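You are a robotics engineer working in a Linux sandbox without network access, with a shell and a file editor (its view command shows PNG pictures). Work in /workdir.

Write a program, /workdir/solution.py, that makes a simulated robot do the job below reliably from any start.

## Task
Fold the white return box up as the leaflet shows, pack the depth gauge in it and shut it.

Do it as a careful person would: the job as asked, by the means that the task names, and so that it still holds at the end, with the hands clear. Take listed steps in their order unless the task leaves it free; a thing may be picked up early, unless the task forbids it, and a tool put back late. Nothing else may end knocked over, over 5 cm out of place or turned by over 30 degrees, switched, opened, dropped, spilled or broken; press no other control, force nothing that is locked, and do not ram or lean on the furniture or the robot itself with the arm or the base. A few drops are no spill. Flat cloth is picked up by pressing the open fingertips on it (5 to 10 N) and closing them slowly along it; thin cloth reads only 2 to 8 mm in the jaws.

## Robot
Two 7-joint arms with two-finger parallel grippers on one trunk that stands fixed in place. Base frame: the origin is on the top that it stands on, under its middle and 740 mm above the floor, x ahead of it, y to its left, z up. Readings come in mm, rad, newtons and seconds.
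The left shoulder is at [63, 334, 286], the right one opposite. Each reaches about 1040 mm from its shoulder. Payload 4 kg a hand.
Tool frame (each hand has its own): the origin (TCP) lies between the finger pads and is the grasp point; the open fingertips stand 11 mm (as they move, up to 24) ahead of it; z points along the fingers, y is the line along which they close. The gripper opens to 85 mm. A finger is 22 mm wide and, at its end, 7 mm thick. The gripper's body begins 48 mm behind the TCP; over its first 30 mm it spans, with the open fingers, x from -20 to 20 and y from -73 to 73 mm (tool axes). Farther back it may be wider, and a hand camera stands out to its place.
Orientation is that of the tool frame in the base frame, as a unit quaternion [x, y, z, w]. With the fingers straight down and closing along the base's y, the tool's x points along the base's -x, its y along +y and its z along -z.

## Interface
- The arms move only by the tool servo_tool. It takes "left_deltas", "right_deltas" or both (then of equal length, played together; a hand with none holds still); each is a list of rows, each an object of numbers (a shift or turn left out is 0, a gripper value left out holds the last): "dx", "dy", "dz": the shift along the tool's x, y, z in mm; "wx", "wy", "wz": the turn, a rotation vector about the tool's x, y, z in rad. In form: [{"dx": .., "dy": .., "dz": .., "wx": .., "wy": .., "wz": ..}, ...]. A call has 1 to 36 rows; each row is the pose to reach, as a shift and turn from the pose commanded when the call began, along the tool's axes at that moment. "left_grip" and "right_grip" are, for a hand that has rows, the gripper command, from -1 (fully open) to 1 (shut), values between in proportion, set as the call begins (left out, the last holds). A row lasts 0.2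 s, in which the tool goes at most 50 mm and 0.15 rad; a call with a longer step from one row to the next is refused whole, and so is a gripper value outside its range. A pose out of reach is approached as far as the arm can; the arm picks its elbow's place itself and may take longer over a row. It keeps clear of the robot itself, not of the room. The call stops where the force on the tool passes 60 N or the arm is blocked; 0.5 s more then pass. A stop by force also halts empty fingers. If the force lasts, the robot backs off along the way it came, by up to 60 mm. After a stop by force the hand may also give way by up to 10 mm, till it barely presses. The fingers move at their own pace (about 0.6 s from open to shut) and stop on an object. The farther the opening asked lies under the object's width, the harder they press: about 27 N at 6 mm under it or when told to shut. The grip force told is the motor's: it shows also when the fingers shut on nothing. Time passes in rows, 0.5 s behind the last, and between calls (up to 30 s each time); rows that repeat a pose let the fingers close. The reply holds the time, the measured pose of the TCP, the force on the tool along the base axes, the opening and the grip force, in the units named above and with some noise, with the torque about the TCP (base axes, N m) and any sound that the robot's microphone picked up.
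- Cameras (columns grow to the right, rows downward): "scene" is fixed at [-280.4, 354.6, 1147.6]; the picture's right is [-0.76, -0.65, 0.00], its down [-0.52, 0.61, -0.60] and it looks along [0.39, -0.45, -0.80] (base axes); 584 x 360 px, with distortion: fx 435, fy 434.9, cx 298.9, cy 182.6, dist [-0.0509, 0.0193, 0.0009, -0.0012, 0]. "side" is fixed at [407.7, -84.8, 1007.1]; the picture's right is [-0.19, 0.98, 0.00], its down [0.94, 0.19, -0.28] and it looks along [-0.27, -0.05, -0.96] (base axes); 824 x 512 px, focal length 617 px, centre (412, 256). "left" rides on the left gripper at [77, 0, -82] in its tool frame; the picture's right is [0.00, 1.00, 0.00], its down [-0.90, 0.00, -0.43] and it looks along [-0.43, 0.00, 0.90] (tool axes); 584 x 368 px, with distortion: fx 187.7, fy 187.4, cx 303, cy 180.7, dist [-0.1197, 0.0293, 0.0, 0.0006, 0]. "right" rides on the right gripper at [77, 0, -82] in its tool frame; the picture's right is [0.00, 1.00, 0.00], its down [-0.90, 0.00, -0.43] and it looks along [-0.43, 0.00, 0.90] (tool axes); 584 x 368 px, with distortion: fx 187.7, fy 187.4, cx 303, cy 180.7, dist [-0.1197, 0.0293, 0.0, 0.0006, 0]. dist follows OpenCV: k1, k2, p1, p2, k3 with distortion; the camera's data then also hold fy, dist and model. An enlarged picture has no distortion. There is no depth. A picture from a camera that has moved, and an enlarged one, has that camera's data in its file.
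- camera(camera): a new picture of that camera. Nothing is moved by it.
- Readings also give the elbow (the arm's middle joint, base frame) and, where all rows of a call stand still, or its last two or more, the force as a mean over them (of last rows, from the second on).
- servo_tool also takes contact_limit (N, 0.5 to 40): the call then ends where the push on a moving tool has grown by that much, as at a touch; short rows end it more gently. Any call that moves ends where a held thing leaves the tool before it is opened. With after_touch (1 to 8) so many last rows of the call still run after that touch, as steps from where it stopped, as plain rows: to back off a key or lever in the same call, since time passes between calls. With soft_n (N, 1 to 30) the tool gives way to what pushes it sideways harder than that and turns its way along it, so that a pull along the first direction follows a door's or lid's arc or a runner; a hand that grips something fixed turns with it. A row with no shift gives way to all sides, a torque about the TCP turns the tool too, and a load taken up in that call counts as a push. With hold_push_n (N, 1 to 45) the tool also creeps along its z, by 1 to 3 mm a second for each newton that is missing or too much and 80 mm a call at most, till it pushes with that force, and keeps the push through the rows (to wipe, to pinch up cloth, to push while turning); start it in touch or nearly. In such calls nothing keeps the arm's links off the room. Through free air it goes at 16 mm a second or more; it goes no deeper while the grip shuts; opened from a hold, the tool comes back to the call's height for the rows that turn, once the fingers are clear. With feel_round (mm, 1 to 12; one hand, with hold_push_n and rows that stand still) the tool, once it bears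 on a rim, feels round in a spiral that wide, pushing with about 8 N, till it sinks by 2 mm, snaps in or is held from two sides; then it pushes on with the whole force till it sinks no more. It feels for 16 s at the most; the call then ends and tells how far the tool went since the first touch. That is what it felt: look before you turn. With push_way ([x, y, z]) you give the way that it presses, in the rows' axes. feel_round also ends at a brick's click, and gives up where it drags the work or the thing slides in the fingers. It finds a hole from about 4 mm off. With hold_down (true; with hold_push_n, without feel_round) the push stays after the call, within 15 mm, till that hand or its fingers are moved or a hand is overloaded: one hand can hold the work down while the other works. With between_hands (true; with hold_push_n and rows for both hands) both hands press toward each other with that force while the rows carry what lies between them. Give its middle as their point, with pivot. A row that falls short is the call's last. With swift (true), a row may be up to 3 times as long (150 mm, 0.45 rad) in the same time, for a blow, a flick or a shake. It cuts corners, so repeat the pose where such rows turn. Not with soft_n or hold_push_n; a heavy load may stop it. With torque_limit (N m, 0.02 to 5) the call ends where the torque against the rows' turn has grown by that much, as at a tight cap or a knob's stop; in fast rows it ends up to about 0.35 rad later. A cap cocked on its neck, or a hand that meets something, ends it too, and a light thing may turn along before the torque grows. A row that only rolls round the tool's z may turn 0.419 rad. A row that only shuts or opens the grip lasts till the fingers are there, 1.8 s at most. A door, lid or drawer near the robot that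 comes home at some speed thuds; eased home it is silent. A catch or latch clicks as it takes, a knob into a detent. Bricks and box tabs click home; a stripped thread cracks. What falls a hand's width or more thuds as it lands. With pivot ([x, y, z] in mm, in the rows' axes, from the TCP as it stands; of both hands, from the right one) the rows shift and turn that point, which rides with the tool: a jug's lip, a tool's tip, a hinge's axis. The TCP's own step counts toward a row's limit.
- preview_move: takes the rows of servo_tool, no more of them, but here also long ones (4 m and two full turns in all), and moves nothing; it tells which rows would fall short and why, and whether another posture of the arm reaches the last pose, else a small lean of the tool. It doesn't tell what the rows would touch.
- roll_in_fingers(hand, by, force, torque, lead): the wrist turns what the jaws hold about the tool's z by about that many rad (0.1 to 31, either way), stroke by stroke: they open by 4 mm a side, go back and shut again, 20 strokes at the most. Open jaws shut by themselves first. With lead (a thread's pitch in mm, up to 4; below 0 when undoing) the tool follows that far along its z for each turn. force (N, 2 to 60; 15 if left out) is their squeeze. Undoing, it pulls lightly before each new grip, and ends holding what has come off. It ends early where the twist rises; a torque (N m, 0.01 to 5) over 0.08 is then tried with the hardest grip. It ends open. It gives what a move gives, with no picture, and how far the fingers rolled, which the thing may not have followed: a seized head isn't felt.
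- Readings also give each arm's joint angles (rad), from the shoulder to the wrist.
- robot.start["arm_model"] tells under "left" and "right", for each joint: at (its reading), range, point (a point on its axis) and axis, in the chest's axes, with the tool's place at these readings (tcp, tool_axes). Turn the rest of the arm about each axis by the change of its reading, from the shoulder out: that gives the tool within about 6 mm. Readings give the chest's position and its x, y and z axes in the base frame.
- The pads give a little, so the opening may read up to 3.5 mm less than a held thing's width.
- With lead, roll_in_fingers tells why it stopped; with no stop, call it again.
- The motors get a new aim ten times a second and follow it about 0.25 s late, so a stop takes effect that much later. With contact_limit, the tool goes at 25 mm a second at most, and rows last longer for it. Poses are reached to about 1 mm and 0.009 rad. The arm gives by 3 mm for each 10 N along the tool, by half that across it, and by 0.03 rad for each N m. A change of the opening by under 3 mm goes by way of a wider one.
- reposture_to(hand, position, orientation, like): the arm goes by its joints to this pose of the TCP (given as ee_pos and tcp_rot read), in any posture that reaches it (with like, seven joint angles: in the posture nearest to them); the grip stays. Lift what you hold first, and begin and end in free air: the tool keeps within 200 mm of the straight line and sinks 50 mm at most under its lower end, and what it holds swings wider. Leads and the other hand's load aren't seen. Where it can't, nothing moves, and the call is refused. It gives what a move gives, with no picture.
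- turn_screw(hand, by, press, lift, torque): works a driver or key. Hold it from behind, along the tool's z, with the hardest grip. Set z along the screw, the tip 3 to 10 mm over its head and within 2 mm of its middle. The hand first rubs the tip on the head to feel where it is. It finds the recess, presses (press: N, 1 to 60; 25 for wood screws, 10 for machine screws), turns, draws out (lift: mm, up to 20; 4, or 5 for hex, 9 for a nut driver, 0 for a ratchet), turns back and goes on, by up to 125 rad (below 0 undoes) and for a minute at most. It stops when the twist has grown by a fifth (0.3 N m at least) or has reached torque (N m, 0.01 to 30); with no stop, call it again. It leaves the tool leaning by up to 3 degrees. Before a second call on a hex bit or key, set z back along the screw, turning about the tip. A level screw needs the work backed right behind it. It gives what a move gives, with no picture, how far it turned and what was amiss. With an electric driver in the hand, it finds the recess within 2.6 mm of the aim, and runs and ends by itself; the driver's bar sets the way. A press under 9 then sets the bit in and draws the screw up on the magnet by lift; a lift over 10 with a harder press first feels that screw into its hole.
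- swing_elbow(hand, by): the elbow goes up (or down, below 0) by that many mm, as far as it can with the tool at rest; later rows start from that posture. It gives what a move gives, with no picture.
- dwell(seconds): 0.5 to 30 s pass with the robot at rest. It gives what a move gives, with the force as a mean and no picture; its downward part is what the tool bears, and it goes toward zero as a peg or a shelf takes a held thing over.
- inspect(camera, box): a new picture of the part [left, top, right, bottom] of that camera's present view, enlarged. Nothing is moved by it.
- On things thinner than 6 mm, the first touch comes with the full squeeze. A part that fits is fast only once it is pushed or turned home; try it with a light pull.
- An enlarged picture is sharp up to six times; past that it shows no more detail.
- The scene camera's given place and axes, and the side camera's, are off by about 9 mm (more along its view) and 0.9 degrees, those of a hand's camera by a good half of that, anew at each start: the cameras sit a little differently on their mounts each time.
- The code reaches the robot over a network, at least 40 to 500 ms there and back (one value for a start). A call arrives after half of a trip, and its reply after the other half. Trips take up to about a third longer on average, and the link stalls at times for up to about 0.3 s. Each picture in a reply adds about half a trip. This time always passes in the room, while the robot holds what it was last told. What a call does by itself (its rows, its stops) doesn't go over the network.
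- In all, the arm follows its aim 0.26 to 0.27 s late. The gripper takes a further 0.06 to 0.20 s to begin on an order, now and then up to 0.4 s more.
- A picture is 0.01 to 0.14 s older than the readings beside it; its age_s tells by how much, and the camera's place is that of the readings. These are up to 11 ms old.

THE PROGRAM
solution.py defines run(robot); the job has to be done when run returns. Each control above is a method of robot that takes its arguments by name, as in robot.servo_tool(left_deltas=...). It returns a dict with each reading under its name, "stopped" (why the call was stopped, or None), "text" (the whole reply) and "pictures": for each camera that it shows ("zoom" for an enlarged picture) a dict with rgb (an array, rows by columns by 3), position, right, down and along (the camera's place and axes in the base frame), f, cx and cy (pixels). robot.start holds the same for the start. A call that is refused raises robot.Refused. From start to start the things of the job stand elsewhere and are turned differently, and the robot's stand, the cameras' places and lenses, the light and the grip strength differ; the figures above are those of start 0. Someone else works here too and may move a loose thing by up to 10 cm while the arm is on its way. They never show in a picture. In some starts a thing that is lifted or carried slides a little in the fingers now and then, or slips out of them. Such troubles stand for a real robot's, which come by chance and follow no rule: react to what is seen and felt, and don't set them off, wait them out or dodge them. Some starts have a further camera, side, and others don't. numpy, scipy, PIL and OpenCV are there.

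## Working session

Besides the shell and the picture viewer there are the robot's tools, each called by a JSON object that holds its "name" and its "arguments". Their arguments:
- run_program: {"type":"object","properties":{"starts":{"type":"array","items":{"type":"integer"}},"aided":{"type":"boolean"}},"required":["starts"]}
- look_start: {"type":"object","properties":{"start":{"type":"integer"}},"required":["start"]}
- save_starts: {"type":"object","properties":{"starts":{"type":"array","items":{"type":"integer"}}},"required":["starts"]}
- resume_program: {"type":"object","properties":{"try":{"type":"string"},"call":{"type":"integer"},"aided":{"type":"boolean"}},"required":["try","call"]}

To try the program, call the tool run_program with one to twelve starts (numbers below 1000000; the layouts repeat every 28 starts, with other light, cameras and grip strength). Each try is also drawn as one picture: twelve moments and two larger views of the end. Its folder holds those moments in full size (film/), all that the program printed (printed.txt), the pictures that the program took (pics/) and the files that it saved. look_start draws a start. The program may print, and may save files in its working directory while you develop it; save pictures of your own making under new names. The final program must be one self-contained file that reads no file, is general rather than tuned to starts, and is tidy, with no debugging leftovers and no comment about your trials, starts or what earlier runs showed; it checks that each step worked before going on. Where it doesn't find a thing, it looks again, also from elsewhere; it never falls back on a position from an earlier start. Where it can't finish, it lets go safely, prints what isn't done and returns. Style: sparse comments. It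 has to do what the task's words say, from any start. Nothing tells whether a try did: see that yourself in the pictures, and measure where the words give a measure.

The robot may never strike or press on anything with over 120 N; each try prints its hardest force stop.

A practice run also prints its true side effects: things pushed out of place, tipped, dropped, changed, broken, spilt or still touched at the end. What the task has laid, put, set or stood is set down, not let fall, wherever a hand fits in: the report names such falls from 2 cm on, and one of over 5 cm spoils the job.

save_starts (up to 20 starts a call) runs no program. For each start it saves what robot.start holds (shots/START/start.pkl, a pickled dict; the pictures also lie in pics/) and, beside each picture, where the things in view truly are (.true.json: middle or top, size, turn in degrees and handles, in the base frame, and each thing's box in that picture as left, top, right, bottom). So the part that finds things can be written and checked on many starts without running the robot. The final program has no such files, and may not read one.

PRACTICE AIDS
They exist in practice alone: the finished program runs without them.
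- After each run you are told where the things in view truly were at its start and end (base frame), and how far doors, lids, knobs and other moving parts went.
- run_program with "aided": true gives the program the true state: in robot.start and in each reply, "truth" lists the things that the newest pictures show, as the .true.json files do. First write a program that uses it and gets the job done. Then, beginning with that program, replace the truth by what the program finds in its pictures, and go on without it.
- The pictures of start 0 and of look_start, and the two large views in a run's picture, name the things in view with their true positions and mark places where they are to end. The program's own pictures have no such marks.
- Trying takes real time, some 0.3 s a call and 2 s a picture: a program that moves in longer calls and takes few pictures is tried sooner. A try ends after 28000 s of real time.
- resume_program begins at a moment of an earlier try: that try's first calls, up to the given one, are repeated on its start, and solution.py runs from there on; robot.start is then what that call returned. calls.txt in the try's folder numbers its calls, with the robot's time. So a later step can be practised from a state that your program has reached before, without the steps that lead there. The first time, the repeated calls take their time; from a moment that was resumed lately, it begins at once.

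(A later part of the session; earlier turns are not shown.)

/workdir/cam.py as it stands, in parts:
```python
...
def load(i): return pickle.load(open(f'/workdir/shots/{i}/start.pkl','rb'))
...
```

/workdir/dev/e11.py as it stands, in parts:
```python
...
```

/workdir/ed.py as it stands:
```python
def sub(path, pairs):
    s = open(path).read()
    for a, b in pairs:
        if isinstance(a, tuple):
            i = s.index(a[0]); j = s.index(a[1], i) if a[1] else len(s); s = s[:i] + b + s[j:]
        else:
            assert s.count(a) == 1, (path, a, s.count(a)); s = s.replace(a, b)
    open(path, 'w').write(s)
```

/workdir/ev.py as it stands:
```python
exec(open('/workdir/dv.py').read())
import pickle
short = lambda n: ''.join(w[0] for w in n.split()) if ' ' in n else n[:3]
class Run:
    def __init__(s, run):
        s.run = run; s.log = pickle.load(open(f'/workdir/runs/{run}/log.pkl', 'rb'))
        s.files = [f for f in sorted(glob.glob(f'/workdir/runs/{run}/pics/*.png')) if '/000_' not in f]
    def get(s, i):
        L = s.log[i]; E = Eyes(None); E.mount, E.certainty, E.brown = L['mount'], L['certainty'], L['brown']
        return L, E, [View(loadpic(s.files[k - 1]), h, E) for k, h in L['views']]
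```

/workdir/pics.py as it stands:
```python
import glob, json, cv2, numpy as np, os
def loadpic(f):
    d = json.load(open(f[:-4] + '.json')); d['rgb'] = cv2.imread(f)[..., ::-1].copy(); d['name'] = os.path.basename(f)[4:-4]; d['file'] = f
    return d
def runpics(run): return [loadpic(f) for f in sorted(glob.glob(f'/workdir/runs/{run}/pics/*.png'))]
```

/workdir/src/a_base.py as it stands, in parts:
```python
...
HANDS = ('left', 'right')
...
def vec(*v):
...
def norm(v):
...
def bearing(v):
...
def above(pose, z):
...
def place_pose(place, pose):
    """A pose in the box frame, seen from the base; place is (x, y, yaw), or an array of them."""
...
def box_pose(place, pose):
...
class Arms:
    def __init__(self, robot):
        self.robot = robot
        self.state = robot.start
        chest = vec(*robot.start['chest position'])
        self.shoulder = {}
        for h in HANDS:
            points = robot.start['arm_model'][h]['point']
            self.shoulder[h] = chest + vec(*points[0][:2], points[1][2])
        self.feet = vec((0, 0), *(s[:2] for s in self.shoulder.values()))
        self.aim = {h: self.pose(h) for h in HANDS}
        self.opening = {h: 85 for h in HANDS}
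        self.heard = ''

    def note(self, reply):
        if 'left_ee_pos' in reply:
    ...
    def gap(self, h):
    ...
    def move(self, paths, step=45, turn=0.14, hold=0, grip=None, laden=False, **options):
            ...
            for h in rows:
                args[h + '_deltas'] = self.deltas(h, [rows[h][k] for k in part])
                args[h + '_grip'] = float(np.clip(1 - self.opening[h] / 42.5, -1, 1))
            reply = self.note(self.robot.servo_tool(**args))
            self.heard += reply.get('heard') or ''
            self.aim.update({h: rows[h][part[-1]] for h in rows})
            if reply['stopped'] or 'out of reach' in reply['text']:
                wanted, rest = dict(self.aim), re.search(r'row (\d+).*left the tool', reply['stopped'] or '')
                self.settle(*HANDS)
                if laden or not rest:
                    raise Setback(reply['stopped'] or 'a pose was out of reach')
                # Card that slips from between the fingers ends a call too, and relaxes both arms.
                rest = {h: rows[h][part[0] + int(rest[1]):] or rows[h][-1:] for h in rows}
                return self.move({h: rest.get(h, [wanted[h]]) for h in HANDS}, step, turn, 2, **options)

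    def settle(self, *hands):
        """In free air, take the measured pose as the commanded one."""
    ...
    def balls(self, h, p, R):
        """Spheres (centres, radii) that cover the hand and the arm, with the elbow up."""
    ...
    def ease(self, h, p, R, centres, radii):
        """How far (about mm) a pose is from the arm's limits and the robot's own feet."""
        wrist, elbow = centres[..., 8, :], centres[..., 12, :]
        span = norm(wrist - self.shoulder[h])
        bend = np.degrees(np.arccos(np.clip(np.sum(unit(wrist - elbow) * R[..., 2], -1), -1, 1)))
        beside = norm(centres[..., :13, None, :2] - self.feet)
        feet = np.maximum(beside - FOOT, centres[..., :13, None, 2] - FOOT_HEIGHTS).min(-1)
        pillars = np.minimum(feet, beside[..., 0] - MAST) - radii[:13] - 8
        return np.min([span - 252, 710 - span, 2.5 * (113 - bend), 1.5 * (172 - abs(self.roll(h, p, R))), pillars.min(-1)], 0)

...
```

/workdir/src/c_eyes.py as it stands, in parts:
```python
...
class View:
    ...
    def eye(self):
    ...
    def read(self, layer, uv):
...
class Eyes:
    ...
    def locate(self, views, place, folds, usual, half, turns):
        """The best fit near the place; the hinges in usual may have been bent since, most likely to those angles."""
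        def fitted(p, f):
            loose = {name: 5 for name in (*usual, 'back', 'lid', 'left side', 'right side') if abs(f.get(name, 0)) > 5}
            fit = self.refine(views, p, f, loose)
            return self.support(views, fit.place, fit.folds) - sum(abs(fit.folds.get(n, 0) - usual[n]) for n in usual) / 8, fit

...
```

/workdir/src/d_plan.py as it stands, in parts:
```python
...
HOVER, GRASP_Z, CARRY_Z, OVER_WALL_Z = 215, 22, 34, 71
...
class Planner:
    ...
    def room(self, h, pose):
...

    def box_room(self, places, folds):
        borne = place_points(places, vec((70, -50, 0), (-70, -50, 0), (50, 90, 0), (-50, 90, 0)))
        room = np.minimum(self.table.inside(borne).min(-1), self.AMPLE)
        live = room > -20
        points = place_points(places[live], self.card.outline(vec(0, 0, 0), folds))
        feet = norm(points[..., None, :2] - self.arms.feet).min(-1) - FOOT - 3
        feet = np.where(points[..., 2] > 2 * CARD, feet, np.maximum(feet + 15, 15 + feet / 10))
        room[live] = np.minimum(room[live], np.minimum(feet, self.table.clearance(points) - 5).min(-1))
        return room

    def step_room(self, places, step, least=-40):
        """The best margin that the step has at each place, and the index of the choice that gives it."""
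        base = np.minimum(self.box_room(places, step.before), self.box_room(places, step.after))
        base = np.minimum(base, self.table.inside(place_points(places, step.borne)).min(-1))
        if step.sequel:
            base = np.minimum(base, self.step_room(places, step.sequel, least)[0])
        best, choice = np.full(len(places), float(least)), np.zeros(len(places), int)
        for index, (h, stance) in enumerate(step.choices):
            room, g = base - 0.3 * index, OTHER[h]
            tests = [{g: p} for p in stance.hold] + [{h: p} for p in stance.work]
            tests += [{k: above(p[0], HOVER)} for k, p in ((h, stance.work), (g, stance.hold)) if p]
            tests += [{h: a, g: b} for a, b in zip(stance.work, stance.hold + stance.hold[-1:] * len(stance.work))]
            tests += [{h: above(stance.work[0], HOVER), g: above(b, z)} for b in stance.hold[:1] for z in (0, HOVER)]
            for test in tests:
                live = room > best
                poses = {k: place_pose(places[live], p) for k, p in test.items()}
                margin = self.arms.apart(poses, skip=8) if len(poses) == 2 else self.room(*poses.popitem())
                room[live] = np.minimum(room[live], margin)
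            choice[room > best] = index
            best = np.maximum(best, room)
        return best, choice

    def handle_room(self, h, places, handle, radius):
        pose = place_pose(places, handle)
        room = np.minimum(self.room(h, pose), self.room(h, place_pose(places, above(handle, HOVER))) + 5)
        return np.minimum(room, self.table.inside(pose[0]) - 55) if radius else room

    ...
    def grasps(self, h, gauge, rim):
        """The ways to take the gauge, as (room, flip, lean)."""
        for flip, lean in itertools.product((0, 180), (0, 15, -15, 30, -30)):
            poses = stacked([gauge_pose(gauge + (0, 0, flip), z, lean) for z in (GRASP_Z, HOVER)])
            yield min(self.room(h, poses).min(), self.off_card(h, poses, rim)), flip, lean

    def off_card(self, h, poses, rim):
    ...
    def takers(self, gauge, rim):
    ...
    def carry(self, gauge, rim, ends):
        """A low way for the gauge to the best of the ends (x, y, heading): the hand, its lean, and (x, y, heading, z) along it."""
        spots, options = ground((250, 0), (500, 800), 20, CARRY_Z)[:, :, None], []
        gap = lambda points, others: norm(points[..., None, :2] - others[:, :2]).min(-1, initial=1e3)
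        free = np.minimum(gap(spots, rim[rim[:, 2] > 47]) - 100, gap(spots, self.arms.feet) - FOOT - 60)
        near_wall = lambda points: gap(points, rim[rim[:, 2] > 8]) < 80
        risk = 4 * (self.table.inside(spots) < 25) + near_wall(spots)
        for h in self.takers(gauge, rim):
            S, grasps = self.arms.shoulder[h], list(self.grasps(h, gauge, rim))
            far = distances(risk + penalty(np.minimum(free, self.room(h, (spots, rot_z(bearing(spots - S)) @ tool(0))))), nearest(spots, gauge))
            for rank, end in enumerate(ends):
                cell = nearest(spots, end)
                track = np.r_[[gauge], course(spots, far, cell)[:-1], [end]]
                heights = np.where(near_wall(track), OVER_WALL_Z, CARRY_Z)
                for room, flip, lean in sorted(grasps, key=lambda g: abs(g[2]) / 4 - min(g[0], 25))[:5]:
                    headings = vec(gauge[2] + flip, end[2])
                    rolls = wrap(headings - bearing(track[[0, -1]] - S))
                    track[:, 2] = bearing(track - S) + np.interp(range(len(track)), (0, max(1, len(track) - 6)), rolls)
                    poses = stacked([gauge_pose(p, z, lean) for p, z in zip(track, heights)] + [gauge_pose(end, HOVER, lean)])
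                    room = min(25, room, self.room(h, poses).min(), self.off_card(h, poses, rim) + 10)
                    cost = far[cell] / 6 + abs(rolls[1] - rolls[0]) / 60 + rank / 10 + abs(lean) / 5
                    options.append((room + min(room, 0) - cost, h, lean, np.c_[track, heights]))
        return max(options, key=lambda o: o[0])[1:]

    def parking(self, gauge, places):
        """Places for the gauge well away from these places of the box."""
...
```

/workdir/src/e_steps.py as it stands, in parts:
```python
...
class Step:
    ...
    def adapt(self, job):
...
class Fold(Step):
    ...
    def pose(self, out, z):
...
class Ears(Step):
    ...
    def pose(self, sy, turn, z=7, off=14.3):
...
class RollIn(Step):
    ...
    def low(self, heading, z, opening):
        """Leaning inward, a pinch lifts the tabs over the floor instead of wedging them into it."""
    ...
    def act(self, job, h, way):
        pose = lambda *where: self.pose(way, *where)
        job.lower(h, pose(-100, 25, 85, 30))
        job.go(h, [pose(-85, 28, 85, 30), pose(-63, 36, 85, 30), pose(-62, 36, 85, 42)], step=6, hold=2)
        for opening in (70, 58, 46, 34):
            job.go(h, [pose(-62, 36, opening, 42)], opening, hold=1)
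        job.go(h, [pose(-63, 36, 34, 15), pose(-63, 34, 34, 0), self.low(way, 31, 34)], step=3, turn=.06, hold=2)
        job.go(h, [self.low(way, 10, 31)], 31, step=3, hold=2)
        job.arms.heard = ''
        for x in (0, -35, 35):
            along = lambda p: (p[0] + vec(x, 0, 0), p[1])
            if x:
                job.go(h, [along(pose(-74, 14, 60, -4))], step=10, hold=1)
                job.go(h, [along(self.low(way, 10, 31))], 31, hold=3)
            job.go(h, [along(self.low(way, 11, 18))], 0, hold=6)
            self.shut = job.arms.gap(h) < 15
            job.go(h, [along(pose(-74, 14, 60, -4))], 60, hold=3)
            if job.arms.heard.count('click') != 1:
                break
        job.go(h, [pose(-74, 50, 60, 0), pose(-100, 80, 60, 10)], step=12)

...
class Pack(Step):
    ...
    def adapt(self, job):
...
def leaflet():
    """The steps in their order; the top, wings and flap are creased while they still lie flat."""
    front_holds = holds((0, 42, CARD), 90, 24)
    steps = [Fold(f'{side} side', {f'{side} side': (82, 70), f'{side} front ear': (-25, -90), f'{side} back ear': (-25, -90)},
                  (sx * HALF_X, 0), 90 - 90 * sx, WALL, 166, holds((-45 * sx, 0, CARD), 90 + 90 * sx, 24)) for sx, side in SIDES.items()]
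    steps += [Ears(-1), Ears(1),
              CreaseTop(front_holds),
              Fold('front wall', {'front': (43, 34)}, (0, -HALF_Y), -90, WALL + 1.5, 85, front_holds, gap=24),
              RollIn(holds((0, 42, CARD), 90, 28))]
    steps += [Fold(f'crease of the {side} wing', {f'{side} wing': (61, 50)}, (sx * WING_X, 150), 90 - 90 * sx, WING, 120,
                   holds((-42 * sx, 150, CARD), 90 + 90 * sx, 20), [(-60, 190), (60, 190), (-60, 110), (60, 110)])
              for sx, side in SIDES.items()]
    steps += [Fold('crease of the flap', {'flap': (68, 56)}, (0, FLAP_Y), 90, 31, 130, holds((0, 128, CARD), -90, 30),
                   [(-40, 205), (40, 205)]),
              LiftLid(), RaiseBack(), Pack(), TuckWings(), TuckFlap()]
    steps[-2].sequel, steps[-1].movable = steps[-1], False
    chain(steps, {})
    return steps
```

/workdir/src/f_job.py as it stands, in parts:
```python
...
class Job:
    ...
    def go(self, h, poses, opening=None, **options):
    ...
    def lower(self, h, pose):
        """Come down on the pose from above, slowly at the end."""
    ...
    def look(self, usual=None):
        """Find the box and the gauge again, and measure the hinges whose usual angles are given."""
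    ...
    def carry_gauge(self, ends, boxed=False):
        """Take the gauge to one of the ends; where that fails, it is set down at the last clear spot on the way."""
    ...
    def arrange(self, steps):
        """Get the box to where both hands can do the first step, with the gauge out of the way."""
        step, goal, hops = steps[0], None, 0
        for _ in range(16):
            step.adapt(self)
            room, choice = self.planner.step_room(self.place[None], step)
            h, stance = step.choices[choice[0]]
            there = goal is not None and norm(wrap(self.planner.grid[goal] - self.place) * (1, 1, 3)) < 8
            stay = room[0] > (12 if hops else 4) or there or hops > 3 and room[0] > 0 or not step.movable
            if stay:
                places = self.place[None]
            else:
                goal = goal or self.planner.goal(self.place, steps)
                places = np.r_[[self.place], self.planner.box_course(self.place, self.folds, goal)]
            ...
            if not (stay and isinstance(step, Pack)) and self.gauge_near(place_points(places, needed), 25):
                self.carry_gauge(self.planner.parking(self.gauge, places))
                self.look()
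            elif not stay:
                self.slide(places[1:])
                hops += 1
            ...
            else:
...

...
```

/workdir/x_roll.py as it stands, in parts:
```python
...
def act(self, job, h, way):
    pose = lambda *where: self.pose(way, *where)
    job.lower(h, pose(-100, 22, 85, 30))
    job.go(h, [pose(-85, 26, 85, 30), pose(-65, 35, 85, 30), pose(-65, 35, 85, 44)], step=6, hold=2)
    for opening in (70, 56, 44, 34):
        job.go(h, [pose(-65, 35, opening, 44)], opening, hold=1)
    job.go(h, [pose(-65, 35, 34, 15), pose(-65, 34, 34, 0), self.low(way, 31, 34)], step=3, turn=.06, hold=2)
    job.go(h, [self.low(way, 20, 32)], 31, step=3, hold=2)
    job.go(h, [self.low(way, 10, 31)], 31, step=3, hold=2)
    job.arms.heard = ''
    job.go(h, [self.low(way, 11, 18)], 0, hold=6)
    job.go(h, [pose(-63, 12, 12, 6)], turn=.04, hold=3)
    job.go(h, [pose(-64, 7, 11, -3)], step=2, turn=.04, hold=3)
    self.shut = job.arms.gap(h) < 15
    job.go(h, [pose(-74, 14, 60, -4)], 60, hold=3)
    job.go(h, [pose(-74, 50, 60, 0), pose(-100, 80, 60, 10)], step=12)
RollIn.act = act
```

```bash
cd /workdir && python3 - <<'EOF'
from ed import sub
sub('src/e_steps.py', [((
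"""        job.lower(h, pose(-100, 25, 85, 30))""", """        job.go(h, [pose(-74, 50, 60, 0), pose(-100, 80, 60, 10)], step=12)"""),
"""        job.lower(h, pose(-100, 22, 85, 30))
        job.go(h, [pose(-85, 26, 85, 30), pose(-65, 35, 85, 30), pose(-65, 35, 85, 44)], step=6, hold=2)
        for opening in (70, 56, 44, 34):
            job.go(h, [pose(-65, 35, opening, 44)], opening, hold=1)
        job.go(h, [pose(-65, 35, 34, 15), pose(-65, 34, 34, 0), self.low(way, 31, 34)], step=3, turn=.06, hold=2)
        job.go(h, [self.low(way, 10, 31)], 31, step=3, hold=2)
        job.arms.heard = ''
        for x in (0, -35, 35):
            along = lambda p: (p[0] + vec(x, 0, 0), p[1])
            if x:
                job.go(h, [along(pose(-74, 14, 60, -4))], step=10, hold=1)
                job.go(h, [along(self.low(way, 10, 31))], 31, hold=3)
            job.go(h, [along(self.low(way, 11, 18))], 0, hold=6)
            job.go(h, [along(pose(-63, 12, 12, 6))], turn=.04, hold=3)
            job.go(h, [along(pose(-64, 7, 11, -3))], step=2, turn=.04, hold=3)
            self.shut = job.arms.gap(h) < 15
            job.go(h, [along(pose(-74, 14, 60, -4))], 60, hold=3)
            if job.arms.heard.count('click') != 1:
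                break
""")])
EOF
sed -n '/^class RollIn/,/^def lid_point/p' src/e_steps.py; cat runs/062_start16/printed.txt | cut -c1-230
```

```text
class RollIn(Step):
    """The outer finger stands the front wall up; the inner one rolls the top over and pinches the tabs home."""
    opening = 85

    def __init__(self, holders):
        super().__init__('inner wall', {'front': (89, 80), 'top': (82, 0), 'inner': (96, 0)}, [
            Stance([self.pose(way, -100, 25, 85, 30), self.pose(way, -63, 36, 60, 42), self.low(way, 11, 18)], hold, way)
            for way in (0, 180) for hold in holders])
        self.shut = False

    def pose(self, heading, y, z, opening, lean):
        c, s = cs(lean)
        return tip_at((0, y + c * opening / 2, z + s * opening / 2), tool(heading, (0, -lean)), (0, 0, finger_reach(opening)))

    def low(self, heading, z, opening):
        """Leaning inward, a pinch lifts the tabs over the floor instead of wedging them into it."""
        return self.pose(heading, -63 - 0.14 * (41 - z), z, opening, -8)

    def act(self, job, h, way):
        pose = lambda *where: self.pose(way, *where)
        job.lower(h, pose(-100, 22, 85, 30))
        job.go(h, [pose(-85, 26, 85, 30), pose(-65, 35, 85, 30), pose(-65, 35, 85, 44)], step=6, hold=2)
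        for opening in (70, 56, 44, 34):
            job.go(h, [pose(-65, 35, opening, 44)], opening, hold=1)
        job.go(h, [pose(-65, 35, 34, 15), pose(-65, 34, 34, 0), self.low(way, 31, 34)], step=3, turn=.06, hold=2)
        job.go(h, [self.low(way, 10, 31)], 31, step=3, hold=2)
        job.arms.heard = ''
        for x in (0, -35, 35):
            along = lambda p: (p[0] + vec(x, 0, 0), p[1])
            if x:
                job.go(h, [along(pose(-74, 14, 60, -4))], step=10, hold=1)
                job.go(h, [along(self.low(way, 10, 31))], 31, hold=3)
            job.go(h, [along(self.low(way, 11, 18))], 0, hold=6)
            job.go(h, [along(pose(-63, 12, 12, 6))], turn=.04, hold=3)
            job.go(h, [along(pose(-64, 7, 11, -3))], step=2, turn=.04, hold=3)
            self.shut = job.arms.gap(h) < 15
            job.go(h, [along(pose(-74, 14, 60, -4))], 60, hold=3)
            if job.arms.heard.count('click') != 1:
                break
        job.go(h, [pose(-74, 50, 60, 0), pose(-100, 80, 60, 10)], step=12)

    def done(self, job):
        """Only the locked tabs keep the front wall upright, and with it the sides and their ears."""
        locked = self.shut and super().done(job)
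        if locked:
            job.folds.update(self.usual, **{f'{side} {part}': 89 for side in HANDS for part in ('side', 'front ear')})
        return locked


def lid_point(x, along, inside, back, lid):
  > 301,427,-24 off -39,7,-34
  > 278,405,12 off -2,45,-38
   elbow l 51 -> 51 1.2s
  > 274,374,38 off -6,14,-12
   elbow l 135 -> 48 2.0s
  > 279,364,47 off 
   elbow l 189 -> 68 2.3s
0 LEFT SIDE t174 280,363,47 r3 r17
  L11   ls 83/83 
1 RIGHT SIDE t228 279,365,46 l1 r27
  L14   rs 82/82 
  > 322,402,40 off 
2 RIGHT EARS t318 322,402,40 l1 r30
  L19   rbe 82/82 rfe 78/82 
  > 343,476,-79 off 
3 LEFT EARS t403 343,476,-79 l2 r22
  L24   lbe 78/82 lfe 87/82 
   elbow l 86 -> 57 1.7s
  > 301,503,-120 off 
   elbow l 94 -> 51 1.9s
  > 304,479,-170 off 
4 TOP t522 304,479,-170 l2 r25
  L31   top 78/74 
5 FRONT WALL t576 306,479,-171 l2 r24
  L34  [ 1.4 -4.2  0.2] fro 38/45 
6 INNER WALL t632 307,475,-171 l5 r25
  L35  [ 1.2 -3.6  0. ] 
  L36n  [ 2.1 -3.2 -0.1] 
   stop row 5 (left hand): the held thing left the tool -0,0,4 -0,-1,2 do act
  L37   fro 52/53 top 78/73 inn 22/27 
6 INNER WALL t691 307,480,-171 l2 r25
  L40   fro 53/53 top 81/72 inn 21/32 
6 INNER WALL t744 306,479,-171 l5 r25
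   stop row 8 (left hand): the held thing left the tool -0,-0,-0 -1,-2,1 do act
   heard click, click
  L43   fro 89/89 top 82/82 inn 96/96 
7 LEFT WING t800 309,480,-171 l1 r10
  L46   lw 52/54 
  > 263,460,-150 off 
8 RIGHT WING t899 263,460,-150 r4 r25
  L51   rw 60/59 
  > 282,441,-80 off 
  > 298,422,-70 off 
  > 284,278,0 off 
9 FLAP t1034 284,278,0 l1 r21
  L60   fla 67/69 
10 LID OFF THE TABLE t1088 283,278,-1 l3 r21
   elbow l 86 -> 53 1.7s
   elbow r 46 -> 46 1.2s
  L63   bac 25/25 
11 BACK WALL t1130 284,278,-2 l2 r21
  L66  [ 1.5 -0.7  0.6] lid 13/14 bac 47/46 
12 DEPTH GAUGE t1176 286,278,-1 r0 r22
   REACH ['right hand out of reach, approached as far as the arm can: row 2 (row 2: the arm would meet the other arm; short by 31.0 mm and 0.0 rad)']
depth gauge: a pose was out of reach
  > 343,360,-10 off 
12 DEPTH GAUGE t1236 343,360,-10 r0 r-40
   REACH ['right hand out of reach, approached as far as the arm can: row 28 (row 28: the arm would meet the other arm; short by 6.0 mm and 0.105 rad)']
   REACH ['right hand out of reach, approached as far as the arm can: row 1']
   elbow r 141 -> 141 1.3s
   REACH ['right hand out of reach, approached as far as the arm can: row 13 (row 13: the arm would meet the other arm; short by 3.0 mm and 0.052 rad)']
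   REACH ['right hand out of reach, approached as far as the arm can: row 1 (row 1: the arm would meet the other arm; short by 5.0 mm and 0.087 rad)']
depth gauge: a pose was out of reach
  > 263,280,-10 off 
12 DEPTH GAUGE t1293 263,280,-10 r0 r29
   elbow r 53 -> 53 1.2s
   REACH ['right hand out of reach, approached as far as the arm can: row 2 (row 2: the arm would meet the other arm; short by 36.0 mm and 0.0 rad)']
depth gauge: a pose was out of reach
  > 344,360,-9 off 
12 DEPTH GAUGE t1338 344,360,-9 l0 r30
  gauge 45,151,60 -> 342,356,171
  > 284,222,50 off 
   elbow l 52 -> 52 0.0s
  > 201,77,120 off 
   elbow r 104 -> 65 1.8s
  > 219,61,130 off 
  > 218,42,140 off 
  > 198,62,150 off 
13 WINGS t1528 198,62,150 r3 r2
  L90   lw 75/86 lid 59/57 bac 90/90 rw 88/86 
14 FLAP AND LID t1604 199,74,145 r3 r19
  L93   lid 91/92 bac 91/91 fla 88/88 
The box is folded, packed and shut.
real 2596 cpu 235 elbows 23 [78.7 46.7  1.7]
```

```bash
cd /workdir && cat > /tmp/q.py <<'EOF'
import pickle, numpy as np
np.set_printoptions(precision=1, suppress=True, linewidth=220)
exec(''.join(open(f'/workdir/src/{f}').read() for f in ('a_base.py',)))
M = pickle.load(open('/workdir/runs/062_start16/moves.pkl','rb'))
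for i,m in enumerate(M):
    if 1170 < m.get('time',0) < 1345 and 'left_ee_pos' in m and m['by'][-1] not in ('look',):
        o=[]
        for h in HANDS:
            R = Rotation.from_quat(m[h+'_tcp_rot']).as_matrix()
            o.append('%s %s hd%.0f z%s el%s'%(h[0], np.array(m[h+'_ee_pos']).round(), bearing(R[:,0]), R[:2,2].round(1), np.array(m[h+'_elbow']).round()))
        print(i, round(m['time']), m['by'][-2:], *o)
EOF
python3 /tmp/q.py | cut -c1-220 | head -40
```

```text
473 1173 ['do', 'act'] l [290. 462. 118.] hd88 z[-0. -0.] el[182. 325. 689.] r [276. 202.  59.] hd-80 z[0.3 0.5] el[115. -58. 597.]
474 1176 ['let_go', 'rise'] l [289. 461. 281.] hd88 z[-0. -0.] el[ 14. 355. 708.] r [274. 198. 216.] hd-80 z[0.3 0.5] el[  67. -167.  675.]
477 1188 ['carry_gauge', 'travel'] l [289. 461. 281.] hd88 z[-0. -0.] el[ 14. 355. 708.] r [ 49. 153. 217.] hd60 z[-0.1 -0.2] el[120. -77. 617.]
478 1190 ['travel', 'lift_elbow'] l [289. 461. 281.] hd88 z[-0. -0.] el[ 14. 355. 708.] r [ 49. 153. 217.] hd60 z[-0.1 -0.2] el[117. -75. 613.]
479 1191 ['carry_gauge', 'pick_gauge'] l [289. 461. 281.] hd88 z[-0. -0.] el[ 14. 355. 708.] r [ 49. 151. 217.] hd60 z[-0.1 -0.2] el[117. -79. 616.]
481 1193 ['carry_gauge', 'pick_gauge'] l [289. 461. 281.] hd88 z[-0. -0.] el[ 14. 355. 708.] r [ 48. 150. 178.] hd60 z[-0.1 -0.2] el[118. -62. 605.]
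482 1195 ['let_go', 'rise'] l [289. 461. 281.] hd88 z[-0. -0.] el[ 14. 355. 708.] r [ 48. 151. 215.] hd60 z[-0.1 -0.2] el[115. -74. 617.]
485 1214 ['slide', 'travel'] l [289. 461. 281.] hd88 z[-0. -0.] el[ 14. 355. 708.] r [168.  77. 244.] hd75 z[-0.  0.] el[ 129. -208.  682.]
486 1219 ['slide', 'travel'] l [370. 276. 215.] hd89 z[-0.  0.] el[111. 302. 702.] r [168.  77. 244.] hd75 z[-0.  0.] el[ 129. -208.  682.]
489 1223 ['slide', 'lower'] l [368. 279.  69.] hd89 z[-0.  0.] el[235. 252. 662.] r [168.  77. 244.] hd75 z[-0.  0.] el[ 132. -211.  682.]
490 1226 ['slide', 'lower'] l [369. 278.  39.] hd89 z[-0.  0.] el[264. 252. 643.] r [168.  77. 244.] hd75 z[-0.  0.] el[ 135. -209.  681.]
491 1227 ['arrange', 'slide'] l [369. 277.  38.] hd88 z[-0. -0.] el[265. 256. 643.] r [168.  77. 244.] hd75 z[-0.  0.] el[ 135. -209.  681.]
492 1232 ['arrange', 'slide'] l [422. 345.  37.] hd80 z[-0. -0.] el[300. 301. 631.] r [168.  77. 244.] hd75 z[-0.  0.] el[ 135. -209.  681.]
493 1233 ['arrange', 'slide'] l [423. 346.  37.] hd79 z[ 0. -0.] el[297. 302. 633.] r [168.  77. 244.] hd75 z[-0.  0.] el[ 135. -209.  681.]
494 1236 ['slide', 'rise'] l [422. 346. 215.] hd79 z[ 0. -0.] el[162. 302. 695.] r [167.  77. 244.] hd75 z[-0.  0.] el[ 135. -209.  681.]
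497 1243 ['carry_gauge', 'travel'] l [370. 412. 358.] hd15 z[ 0. -0.] el[ 65. 332. 707.] r [168.  77. 244.] hd75 z[-0.  0.] el[ 135. -209.  681.]
498 1250 ['carry_gauge', 'travel'] l [370. 412. 359.] hd15 z[ 0. -0.] el[ 65. 332. 707.] r [ 58. 147. 221.] hd-133 z[-0.2 -0.4] el[226. -22. 521.]
499 1251 ['travel', 'lift_elbow'] l [370. 412. 359.] hd15 z[ 0. -0.] el[ 65. 332. 707.] r [ 58. 147. 221.] hd-134 z[-0.2 -0.4] el[226. -22. 521.]
500 1256 ['carry_gauge', 'travel'] l [370. 412. 359.] hd15 z[ 0. -0.] el[ 65. 332. 707.] r [ 53. 149. 220.] hd-126 z[-0.2 -0.4] el[275.   9. 407.]
501 1258 ['carry_gauge', 'pick_gauge'] l [370. 412. 359.] hd15 z[ 0. -0.] el[ 65. 332. 707.] r [ 53. 149. 220.] hd-126 z[-0.2 -0.4] el[275.   9. 407.]
504 1270 ['slide', 'travel'] l [370. 412. 359.] hd15 z[ 0. -0.] el[ 65. 332. 707.] r [168.  77. 245.] hd75 z[-0. -0.] el[ 171. -213.  674.]
505 1272 ['travel', 'lift_elbow'] l [370. 412. 359.] hd15 z[ 0. -0.] el[ 65. 332. 707.] r [168.  77. 246.] hd75 z[-0. -0.] el[ 137. -209.  679.]
506 1276 ['slide', 'travel'] l [425. 346. 216.] hd80 z[-0.  0.] el[165. 311. 693.] r [168.  77. 246.] hd75 z[-0. -0.] el[ 137. -209.  679.]
509 1280 ['slide', 'lower'] l [426. 345.  67.] hd80 z[0. 0.] el[273. 297. 645.] r [168.  77. 246.] hd75 z[-0. -0.] el[ 137. -209.  679.]
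510 1282 ['slide', 'lower'] l [427. 345.  37.] hd80 z[0. 0.] el[300. 302. 629.] r [168.  77. 246.] hd75 z[-0. -0.] el[ 137. -209.  679.]
511 1284 ['arrange', 'slide'] l [426. 344.  38.] hd80 z[0. 0.] el[298. 298. 635.] r [168.  77. 246.] hd75 z[-0. -0.] el[ 137. -209.  679.]
512 1289 ['arrange', 'slide'] l [342. 266.  38.] hd80 z[0. 0.] el[259. 254. 652.] r [168.  77. 246.] hd75 z[-0. -0.] el[ 137. -209.  679.]
513 1290 ['arrange', 'slide'] l [342. 266.  38.] hd80 z[0. 0.] el[259. 254. 652.] r [168.  77. 246.] hd75 z[-0. -0.] el[ 137. -209.  679.]
514 1293 ['slide', 'rise'] l [340. 266. 214.] hd80 z[0. 0.] el[ 92. 315. 707.] r [168.  77. 246.] hd75 z[-0. -0.] el[ 137. -209.  679.]
517 1300 ['carry_gauge', 'travel'] l [482. 328. 246.] hd0 z[-0. -0.] el[198. 300. 682.] r [168.  77. 246.] hd75 z[-0. -0.] el[ 137. -209.  679.]
518 1305 ['carry_gauge', 'travel'] l [482. 328. 246.] hd0 z[-0. -0.] el[198. 300. 684.] r [ 48. 150. 217.] hd60 z[-0.1 -0.2] el[126. -76. 612.]
519 1306 ['travel', 'lift_elbow'] l [482. 328. 246.] hd0 z[-0. -0.] el[198. 300. 684.] r [ 48. 150. 217.] hd60 z[-0.1 -0.2] el[126. -76. 612.]
520 1308 ['carry_gauge', 'pick_gauge'] l [482. 328. 246.] hd0 z[-0. -0.] el[198. 300. 684.] r [ 48. 151. 217.] hd60 z[-0.1 -0.2] el[122. -74. 616.]
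522 1310 ['carry_gauge', 'pick_gauge'] l [482. 328. 246.] hd0 z[-0. -0.] el[198. 300. 684.] r [ 48. 150. 182.] hd60 z[-0.1 -0.2] el[125. -66. 608.]
523 1312 ['let_go', 'rise'] l [482. 328. 246.] hd0 z[-0. -0.] el[198. 300. 684.] r [ 48. 151. 216.] hd60 z[-0.1 -0.2] el[123. -77. 616.]
526 1322 ['slide', 'travel'] l [343. 266. 216.] hd80 z[0. 0.] el[ 89. 320. 705.] r [ 48. 151. 216.] hd60 z[-0.1 -0.2] el[123. -77. 616.]
529 1326 ['slide', 'lower'] l [345. 265.  68.] hd80 z[0. 0.] el[227. 263. 668.] r [ 48. 151. 216.] hd60 z[-0.1 -0.2] el[124. -77. 612.]
530 1328 ['slide', 'lower'] l [346. 264.  36.] hd80 z[0. 0.] el[263. 259. 651.] r [ 48. 151. 216.] hd60 z[-0.1 -0.2] el[123. -77. 615.]
531 1330 ['arrange', 'slide'] l [346. 266.  38.] hd80 z[ 0. -0.] el[261. 261. 650.] r [ 48. 151. 216.] hd60 z[-0.1 -0.2] el[123. -77. 615.]
532 1334 ['arrange', 'slide'] l [423. 347.  38.] hd80 z[ 0. -0.] el[299. 313. 632.] r [ 48. 151. 216.] hd60 z[-0.1 -0.2] el[123. -77. 615.]
```

```bash
cd /workdir && cat dv.py | head -60; cat e11.py; cat mb.py; nproc
```

```text
import sys, time; sys.path.insert(0,'/workdir')
from pics import *; import cam
for f in sorted(glob.glob('/workdir/src/[a-f]_*.py')): exec(compile(open(f).read(), f, 'exec'))
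np.set_printoptions(precision=2, suppress=True, linewidth=200)
def overlay(E, v, place, folds, k=2):
    im = cv2.resize(v.picture['rgb'], None, fx=k, fy=k, interpolation=cv2.INTER_CUBIC)
    pick, uv, n, s, good = E.match_rim(v, E.card.frames(place, folds), 2)
    for p, g, d in zip(uv, good, s): cv2.circle(im, tuple((p * k * 4 - 2).round().astype(int)), 4, (0, 255, 0) if g and abs(d) < 1 else (255, 200, 0) if g else (255, 0, 0), -1, cv2.LINE_AA, 2)
    return im
def views_of(run, E, skip0=True): return [View(p, p['name'], E) for p in runpics(run) if p['name'] in HANDS and not (skip0 and '/000_' in p['file'])]
"""RUN LOOK hinge...: support against one hinge's angle about the true state"""
exec(open('/workdir/ev.py').read())
r = Run(sys.argv[1]); L, E, V = r.get(int(sys.argv[2])); tp, tf = L['truth']
fit = E.refine(V, tp, tf); print(wrap(fit.place - tp), 'share %.2f n %d support %.0f' % (fit.share, fit.count, E.support(V, fit.place, tf)))
for n in sys.argv[3:]:
    print(n, round(tf[n]), ' '.join('%d:%.0f' % (a, E.support(V, fit.place, {**tf, n: a}, [n])) for a in range(int(tf[n] // 5 * 5) - 30, 100, 5)))
cv2.imwrite('/tmp/o.png', np.vstack([overlay(E, v, fit.place, tf) for v in V])[..., ::-1])
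"""python3 mb.py RUN LOOK_A LOOK_B: the moves between two looks, fingertips in the true box frame of look A."""
exec(open('/workdir/ev.py').read())
run, a, b = sys.argv[1], int(sys.argv[2]), int(sys.argv[3]); r = Run(run); M = pickle.load(open(f'runs/{run}/moves.pkl', 'rb'))
tp = r.log[a]['truth'][0]; tp = r.log[a]['place'] if tp is None else tp; B = rot_z(tp[2]).T; I = lambda v: ','.join('%.0f' % x for x in v); last = {}
for i, m in enumerate(M):
    if 'left_ee_pos' in m and r.log[a]['time'] < m['time'] <= r.log[b]['time']:
        out = []
        for h in HANDS:
            R = Rotation.from_quat(m[h + '_tcp_rot']).as_matrix(); o = m[h + '_opening']
            tip = B @ (vec(*m[h + '_ee_pos']) + R[:, 2] * finger_reach(o) - tp * vec(1, 1, 0))
            out.append('%s %s o%.0f F %s' % (h[0], I(tip), o, I(B @ vec(*m.get(h + '_mean force', m[h + '_contact_force'])))))
        print(i + 1, m['by'][-1], ' | '.join(out), (m['stopped'] or '')[11:60], m.get('heard') or '')
for L in r.log[a:b + 1]:
    if L['truth'][0] is not None: print(I(box_pose(tp, (L['truth'][0] * vec(1, 1, 0), np.eye(3)))[0][:2]), I([wrap(L['truth'][0][2] - tp[2])]), {short(n): round(v) for n, v in L['truth'][1].items() if n in ('back', 'lid', 'flap', 'left wing', 'right wing', 'front', 'top', 'inner')})
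2
```

```bash
cd /workdir && cat ev.py; cat e10.py; ls runs | tail -30 | tr '\n' ' '; cat mock.py | head -80
```

```text
exec(open('/workdir/dv.py').read())
import pickle
short = lambda n: ''.join(w[0] for w in n.split()) if ' ' in n else n[:3]
class Run:
    def __init__(s, run):
        s.run = run; s.log = pickle.load(open(f'/workdir/runs/{run}/log.pkl', 'rb'))
        s.files = [f for f in sorted(glob.glob(f'/workdir/runs/{run}/pics/*.png')) if '/000_' not in f]
    def get(s, i):
        L = s.log[i]; E = Eyes(None); E.mount, E.certainty, E.brown = L['mount'], L['certainty'], L['brown']
        return L, E, [View(loadpic(s.files[k - 1]), h, E) for k, h in L['views']]
"""Replay the looks of runs with the present locate, carrying the folds along."""
exec(open('/workdir/ev.py').read())
ST = leaflet()
for spec in sys.argv[1:]:
    run, *rng = spec.split(':'); r = Run(run); a, b = (int(rng[0]), int(rng[1])) if rng else (0, len(r.log)); folds = dict(r.log[a - 1]['truth'][1]) if a else {}
    for i in range(a, min(b, len(r.log))):
        L, E, V = r.get(i); tp, tf = L['truth']; usual = L['usual']
        if L['near'] and usual: folds.update({k: v for k, v in usual.items()}); usual = {}
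        if usual: usual = [s for s in ST if s.usual and next(iter(s.usual)) == next(iter(usual)) and set(usual) <= set(s.usual) and abs(s.usual[next(iter(usual))] - usual[next(iter(usual))]) < 3][0]; folds.update({n: usual.before.get(n, 0) for n in usual.usual}); usual = usual.usual
        t = time.time(); fit = E.locate(V, L['before'][0], folds, usual, L['half'], L['turns']); bare = E.bare(V, fit.place, fit.folds)
        ok = fit.count >= 40 and fit.share > .18 and bare < .1
        if ok: folds = fit.folds
        e = wrap(fit.place - tp); bad = ['%s %.0f/%.0f' % (short(n), fit.folds.get(n, 0), x) for n, x in tf.items() if abs(fit.folds.get(n, 0) - x) > 12 or n in usual]
        if usual or not ok or abs(e).max() > 2: print(run[-7:], i, 'n' * L['near'], '' if ok else 'FAILED', e.round(1), 'sh %.2f b %.2f' % (fit.share, bare), *bad, '%.0fs' % (time.time() - t), flush=True)
        if 'left wing' in usual and 'lid' in usual and fit.folds['back'] > 72: folds.update({f'{side} {part}': 86 for side in HANDS for part in ('wing', 'back ear')})
        if 'inner' in usual and fit.folds['front'] > 80: folds.update(usual, **{f'{side} {part}': 89 for side in HANDS for part in ('side', 'front ear')})
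054_start2 054_start20 054_start24 055_start20 056_start20 057_start20 058_start20 059_start20 060_start0 060_start16 060_start2 060_start20 060_start24 060_start27 061_start2 062_start0 062_start16 062_start2 062_start20 062_start24 062_start27 063_start20 064_start20 065_start20 066_start27 067_start27 068_start20 069_start20 070_start20 071_start20 """Kinematic mock: no physics; looks return what the step should have left. Catches Python errors and shows plans."""
exec(open('/workdir/dv.py').read())
import traceback
class R:
    class Refused(Exception): pass
    def __init__(s, n):
        s.start = cam.load(n); s.st = dict(s.start); s.t = 0; s.pics = [p for p in runpics(f'048_start{n}')]; s.calls = 0; s.k = 0
        s.hand = [p for p in s.pics if p['name'] in HANDS and '/000_' not in p['file']]
    def rep(s): s.calls += 1; return dict(s.st, stopped=None, text='', time=s.t)
    def servo_tool(s, **a):
        for h in HANDS:
            if h + '_deltas' in a:
                D = a[h + '_deltas']; assert 1 <= len(D) <= 36; prev = np.zeros(6)
                for d in D:
                    v = vec(*d.values()); assert norm(v[:3] - prev[:3]) <= 50 and norm(rot_log(rot(prev[3:]).T @ rot(v[3:]))) <= .15; prev = v
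                Rm = Rotation.from_quat(s.st[h + '_tcp_rot']).as_matrix()
                s.st[h + '_ee_pos'] = vec(*s.st[h + '_ee_pos']) + Rm @ v[:3]; s.st[h + '_tcp_rot'] = Rotation.from_matrix(Rm @ rot(v[3:])).as_quat()
                o = 42.5 * (1 - a[h + '_grip']); s.st[h + '_opening'] = 52 if abs(o - 42) < .1 else o
                x = Rm[:, 0]; s.st[h + '_mean force'] = vec(*x[:2] * 20, 8)
        s.t += .2 * len(D) + .7; return s.rep()
    def reposture_to(s, hand, position, orientation, like):
        s.st[hand + '_ee_pos'], s.st[hand + '_tcp_rot'] = position, orientation; return s.rep()
    def swing_elbow(s, hand, by): return s.rep()
    def dwell(s, seconds): return s.rep()
    def camera(s, camera):
        p = [p for p in s.pics if p['name'] == 'scene'][0] if camera == 'scene' else s.hand[s.k % 4]; s.k += camera != 'scene'
        return dict(s.rep(), pictures={camera: p})
def fake_sight(self, usual, half, turns):
    self.nlook = getattr(self, 'nlook', 0) + 2; self.views = []
    self.folds = {**self.folds, **usual}; return True
Job.sight = fake_sight
Arms.lift_elbow = lambda self, h: None
Eyes.support = lambda *a: 0
RollIn.done = lambda self, job: job.folds.update(self.usual) or True
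def wrapm(name, f):
    old = getattr(Job, name); setattr(Job, name, lambda self, *a, **k: f(old, self, *a, **k))
def _s(old, self):
    global find_gauge
    find_gauge = FG; old(self); find_gauge = lambda views, c, *a: (self.gauge.copy(), 1.0)
FG = find_gauge
wrapm('survey', _s)
def _c(old, self): self.eyes.bare = lambda *a: 0; self.eyes.refine = lambda v, p, f, *a, **k: Fit(p, f, 1, 100, 0); old(self)
wrapm('calibrate', _c)
def _sl(old, self, c): old(self, c); OUT.append('>%s' % self.place.round().astype(int).tolist())
wrapm('slide', _sl)
def _g(old, self, e, **k): old(self, e, **k); OUT.append('G%s' % self.gauge.round().astype(int).tolist())
wrapm('carry_gauge', _g)
def _a(old, self, st):
    r = old(self, st); OUT.append('%d%s' % (15 - len(st), r[0][0])); return r
wrapm('arrange', _a)
_m = Arms.move
def mv(self, paths, **k):
    r = _m(self, paths, **k)
    P = getattr(JOB[0], 'planner', None)
    if P:
        for h, p in paths.items():
            m = P.room(h, stacked(p)).min()
            if m < -8:
                q = p[int(P.room(h, stacked(p)).argmin())]; c, rr = self.balls(h, *q); sp = norm(c[8] - self.shoulder[h])
                why = 'tbl' if self.ease(h, *q, c, rr) > m + .1 else 'near' if abs(sp - 252 - m) < .1 else 'far' if abs(710 - sp - m) < .1 else 'roll' if abs(1.5 * (172 - abs(self.roll(h, *q))) - m) < .1 else 'bend' if abs(2.5 * (113 - np.degrees(np.arccos(unit(c[8] - c[12]) @ q[1][:, 2]))) - m) < .1 else 'pillar%d@%d,%d,%d' % ((norm(c[:13, None, :2] - self.feet).min(-1) - rr[:13]).argmin(), *q[0])
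                w = '(%s %s %d %s)' % (h[0], why, m // 10 * 10, traceback.extract_stack()[-2].name)
                if w not in OUT[-4:]: OUT.append(w)
        m = self.apart(self.aim, skip=8)
        w = '(apart %d %s)' % (m // 10 * 10, [f.name for f in traceback.extract_stack()[:-1] if f.name not in ('go', 'lower')][-1])
        if m < -5 and w not in OUT[-4:]: OUT.append(w)
    return r
Arms.move = mv
JOB = [None]; _i = Job.__init__
def ini(self, r): _i(self, r); JOB[0] = self
Job.__init__ = ini
for n in map(int, sys.argv[1:]):
    OUT = []; r = R(n); t = time.time(); run(r)
    print(n, ' '.join(OUT[:70]).replace(', ', ','), '| sim %.0f cpu %.0f' % (r.t, time.time() - t), flush=True)
```

```bash
cd /workdir && cp -r src src_bak2 && python3 - <<'EOF'
from ed import sub
sub('src/a_base.py', [
("""        self.heard = ''

    def note""", """        self.barred = {h: [] for h in HANDS}
        self.heard = ''

    def note"""),
("""                self.settle(*HANDS)
                if laden""", """                self.settle(*HANDS)
                for h in re.findall(r'(left|right) hand out of reach', reply['text']):
                    self.barred[h].append(self.balls(h, *self.aim[h])[0][:9, :2])
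                if laden"""),
("""        beside = norm(centres[..., :13, None, :2] - self.feet)
""", """        beside = norm(centres[..., :13, None, :2] - self.feet) - [0, *(25 * (g != h) for g in HANDS)]
"""),
])
sub('src/d_plan.py', [
("""    def box_room(self, places, folds):""", """    def work_room(self, h, pose):
        \"\"\"The room, or less where the hand has fallen short before.\"\"\"
        hand = self.arms.balls(h, *pose)[0][..., :9, :2]
        return np.min([self.room(h, pose)] + [norm(hand - spot).max(-1) - 25 for spot in self.arms.barred[h]], 0)

    def box_room(self, places, folds):"""),
("else self.room(*poses.popitem())", "else self.work_room(*poses.popitem())"),
("room = np.minimum(self.room(h, pose), self.room(h, place_pose(places, above(handle, HOVER))) + 5)", "room = np.minimum(self.work_room(h, pose), self.room(h, place_pose(places, above(handle, HOVER))) + 5)"),
("yield min(self.room(h, poses).min(), self.off_card(h, poses, rim)), flip, lean", "yield min(self.work_room(h, poses).min(), self.off_card(h, poses, rim)), flip, lean"),
("room = min(25, room, self.room(h, poses).min(), self.off_card(h, poses, rim) + 10)", "room = min(25, room, self.work_room(h, poses).min(), self.off_card(h, poses, rim) + 10)"),
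("        for h in self.takers(gauge, rim):\n", "        for h in HANDS:\n"),
])
sub('src/f_job.py', [
("""        step, goal, hops = steps[0], None, 0
        for _ in range(16):
            step.adapt(self)
""", """        step, goal, hops = steps[0], None, 0
        for _ in range(16):
            if goal is None:
                step.adapt(self)
"""),
("""                self.carry_gauge(self.planner.parking(self.gauge, places))
                self.look()
""", """                self.carry_gauge(self.planner.parking(self.gauge, places))
                self.look()
                goal = None if isinstance(step, Pack) else goal
"""),
])
sub('src/e_steps.py', [("{'front': (43, 34)}", "{'front': (44, 34), 'top': (66, 0)}")])
sub('src/c_eyes.py', [("for name in (*usual, 'back', 'lid', 'left side', 'right side')", "for name in (*usual, 'front', 'back', 'lid', 'left side', 'right side')")])
EOF
cat > e12.py <<'EOF'
"""Replay looks a..b; the folds before come from the truth at a-1, as the steps would have believed them."""
exec(open('/workdir/ev.py').read())
ST = leaflet()
for run in sys.argv[1:]:
    r = Run(run); a = [i for i, L in enumerate(r.log) if 'front' in L['usual'] and 'inner' not in L['usual']][0]
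    folds = dict(r.log[a - 1]['folds'])
    for i in range(a, min(a + 4, len(r.log))):
        L, E, V = r.get(i); tp, tf = L['truth']; usual = L['usual']
        if usual:
            s = ST[6 if 'inner' in usual else 5]; folds.update({n: s.before.get(n, 0) for n in s.usual}); usual = s.usual
        t = time.time(); fit = E.locate(V, L['before'][0], folds, usual, L['half'], L['turns']); folds = fit.folds
        e = box_pose(tp, (fit.place * vec(1, 1, 0), np.eye(3)))[0][:2]; e0 = box_pose(tp, (L['place'] * vec(1, 1, 0), np.eye(3)))[0][:2]
        print(run[-7:], i, 'n' * L['near'], e.round(1), 'was', e0.round(1), 'sh %.2f' % fit.share, *['%s %.0f/%.0f' % (short(n), fit.folds.get(n, 0), tf[n]) for n in ('front', 'top', 'inner')], flush=True)
EOF
(OMP_NUM_THREADS=1 python3 e12.py 062_start16 062_start2 062_start24 > /tmp/a.txt 2>&1 &  OMP_NUM_THREADS=1 python3 e12.py 062_start20 062_start0 062_start27 > /tmp/b.txt 2>&1; wait); cat /tmp/a.txt /tmp/b.txt
```

```text
start16 34  [-0.4 -0.1] was [-0.7  4.4] sh 0.46 fro 45/45 top 70/66 inn 0/6
start16 35  [-0.5  0.4] was [-0.7  3.7] sh 0.59 fro 46/45 top 70/66 inn 0/6
start16 36 n [-1.5  0. ] was [-1.6  3.5] sh 0.42 fro 46/45 top 70/66 inn 0/6
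start16 37  [-0.3 -0.2] was [-0.3 -0.2] sh 0.55 fro 52/53 top 73/73 inn 28/27
_start2 24  [-0.3 -0.2] was [-0.5 -0.1] sh 0.43 fro 43/44 top 69/62 inn 0/7
_start2 25  [-0.1 -0.6] was [-0.3 -0.5] sh 0.59 fro 43/44 top 69/62 inn 0/7
_start2 26 n [ 0.9 -0. ] was [ 1.5 -0.4] sh 0.42 fro 42/44 top 69/62 inn 0/7
_start2 27  [ 0.9 -0.9] was [ 1.  -0.9] sh 0.69 fro 90/89 top 82/81 inn 96/97
start24 25  [ 0.3 -0.5] was [ 0.2 -0.5] sh 0.44 fro 45/46 top 65/60 inn 0/7
start24 26  [ 0.5 -0.8] was [ 0.4 -0.7] sh 0.55 fro 46/46 top 65/60 inn 0/7
start24 27 n [ 0.4 -1.4] was [ 0.1 -0.8] sh 0.43 fro 47/46 top 65/60 inn 0/7
start24 28  [ 1.1 -0.8] was [ 1.  -0.8] sh 0.68 fro 91/89 top 82/82 inn 96/97
start20 26  [-0.4 -0.2] was [-0.5 -0.2] sh 0.43 fro 44/45 top 79/8 inn 0/79
start20 27  [ 0.8 -0.7] was [ 0.4 -0.2] sh 0.54 fro 42/45 top 79/8 inn 0/79
start20 28 n [ 0.9 -1. ] was [ 0.9 -1.7] sh 0.43 fro 41/45 top 79/8 inn 0/79
start20 29  [0.2 0.5] was [0.2 0.6] sh 0.54 fro 48/52 top 70/13 inn 10/79
_start0 29  [0.6 2. ] was [ 0.1 -4.6] sh 0.22 fro 5/1 top 33/6 inn 0/41
_start0 30  [0.2 2.3] was [-0.2 -4.4] sh 0.23 fro 5/1 top 33/6 inn 0/41
_start0 31 n [1.7 2. ] was [-0.2 -4.4] sh 0.16 fro 5/1 top 33/6 inn 0/41
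_start0 32  [-0.3 -0.1] was [-0.4 -3.2] sh 0.22 fro 13/17 top 47/6 inn 0/40
start27 29  [-0.1 -1.8] was [-0.1 -1.8] sh 0.30 fro 45/46 top 82/8 inn 0/80
start27 30  [-0.8 -2.1] was [-1.2 -2.5] sh 0.37 fro 41/46 top 82/8 inn 0/80
start27 31 n [-0.8 -2.7] was [-1.2 -3.8] sh 0.29 fro 42/46 top 82/8 inn 0/80
start27 32  [-1.1 -1. ] was [-1.1 -1.1] sh 0.40 fro 45/49 top 73/8 inn 13/80
```

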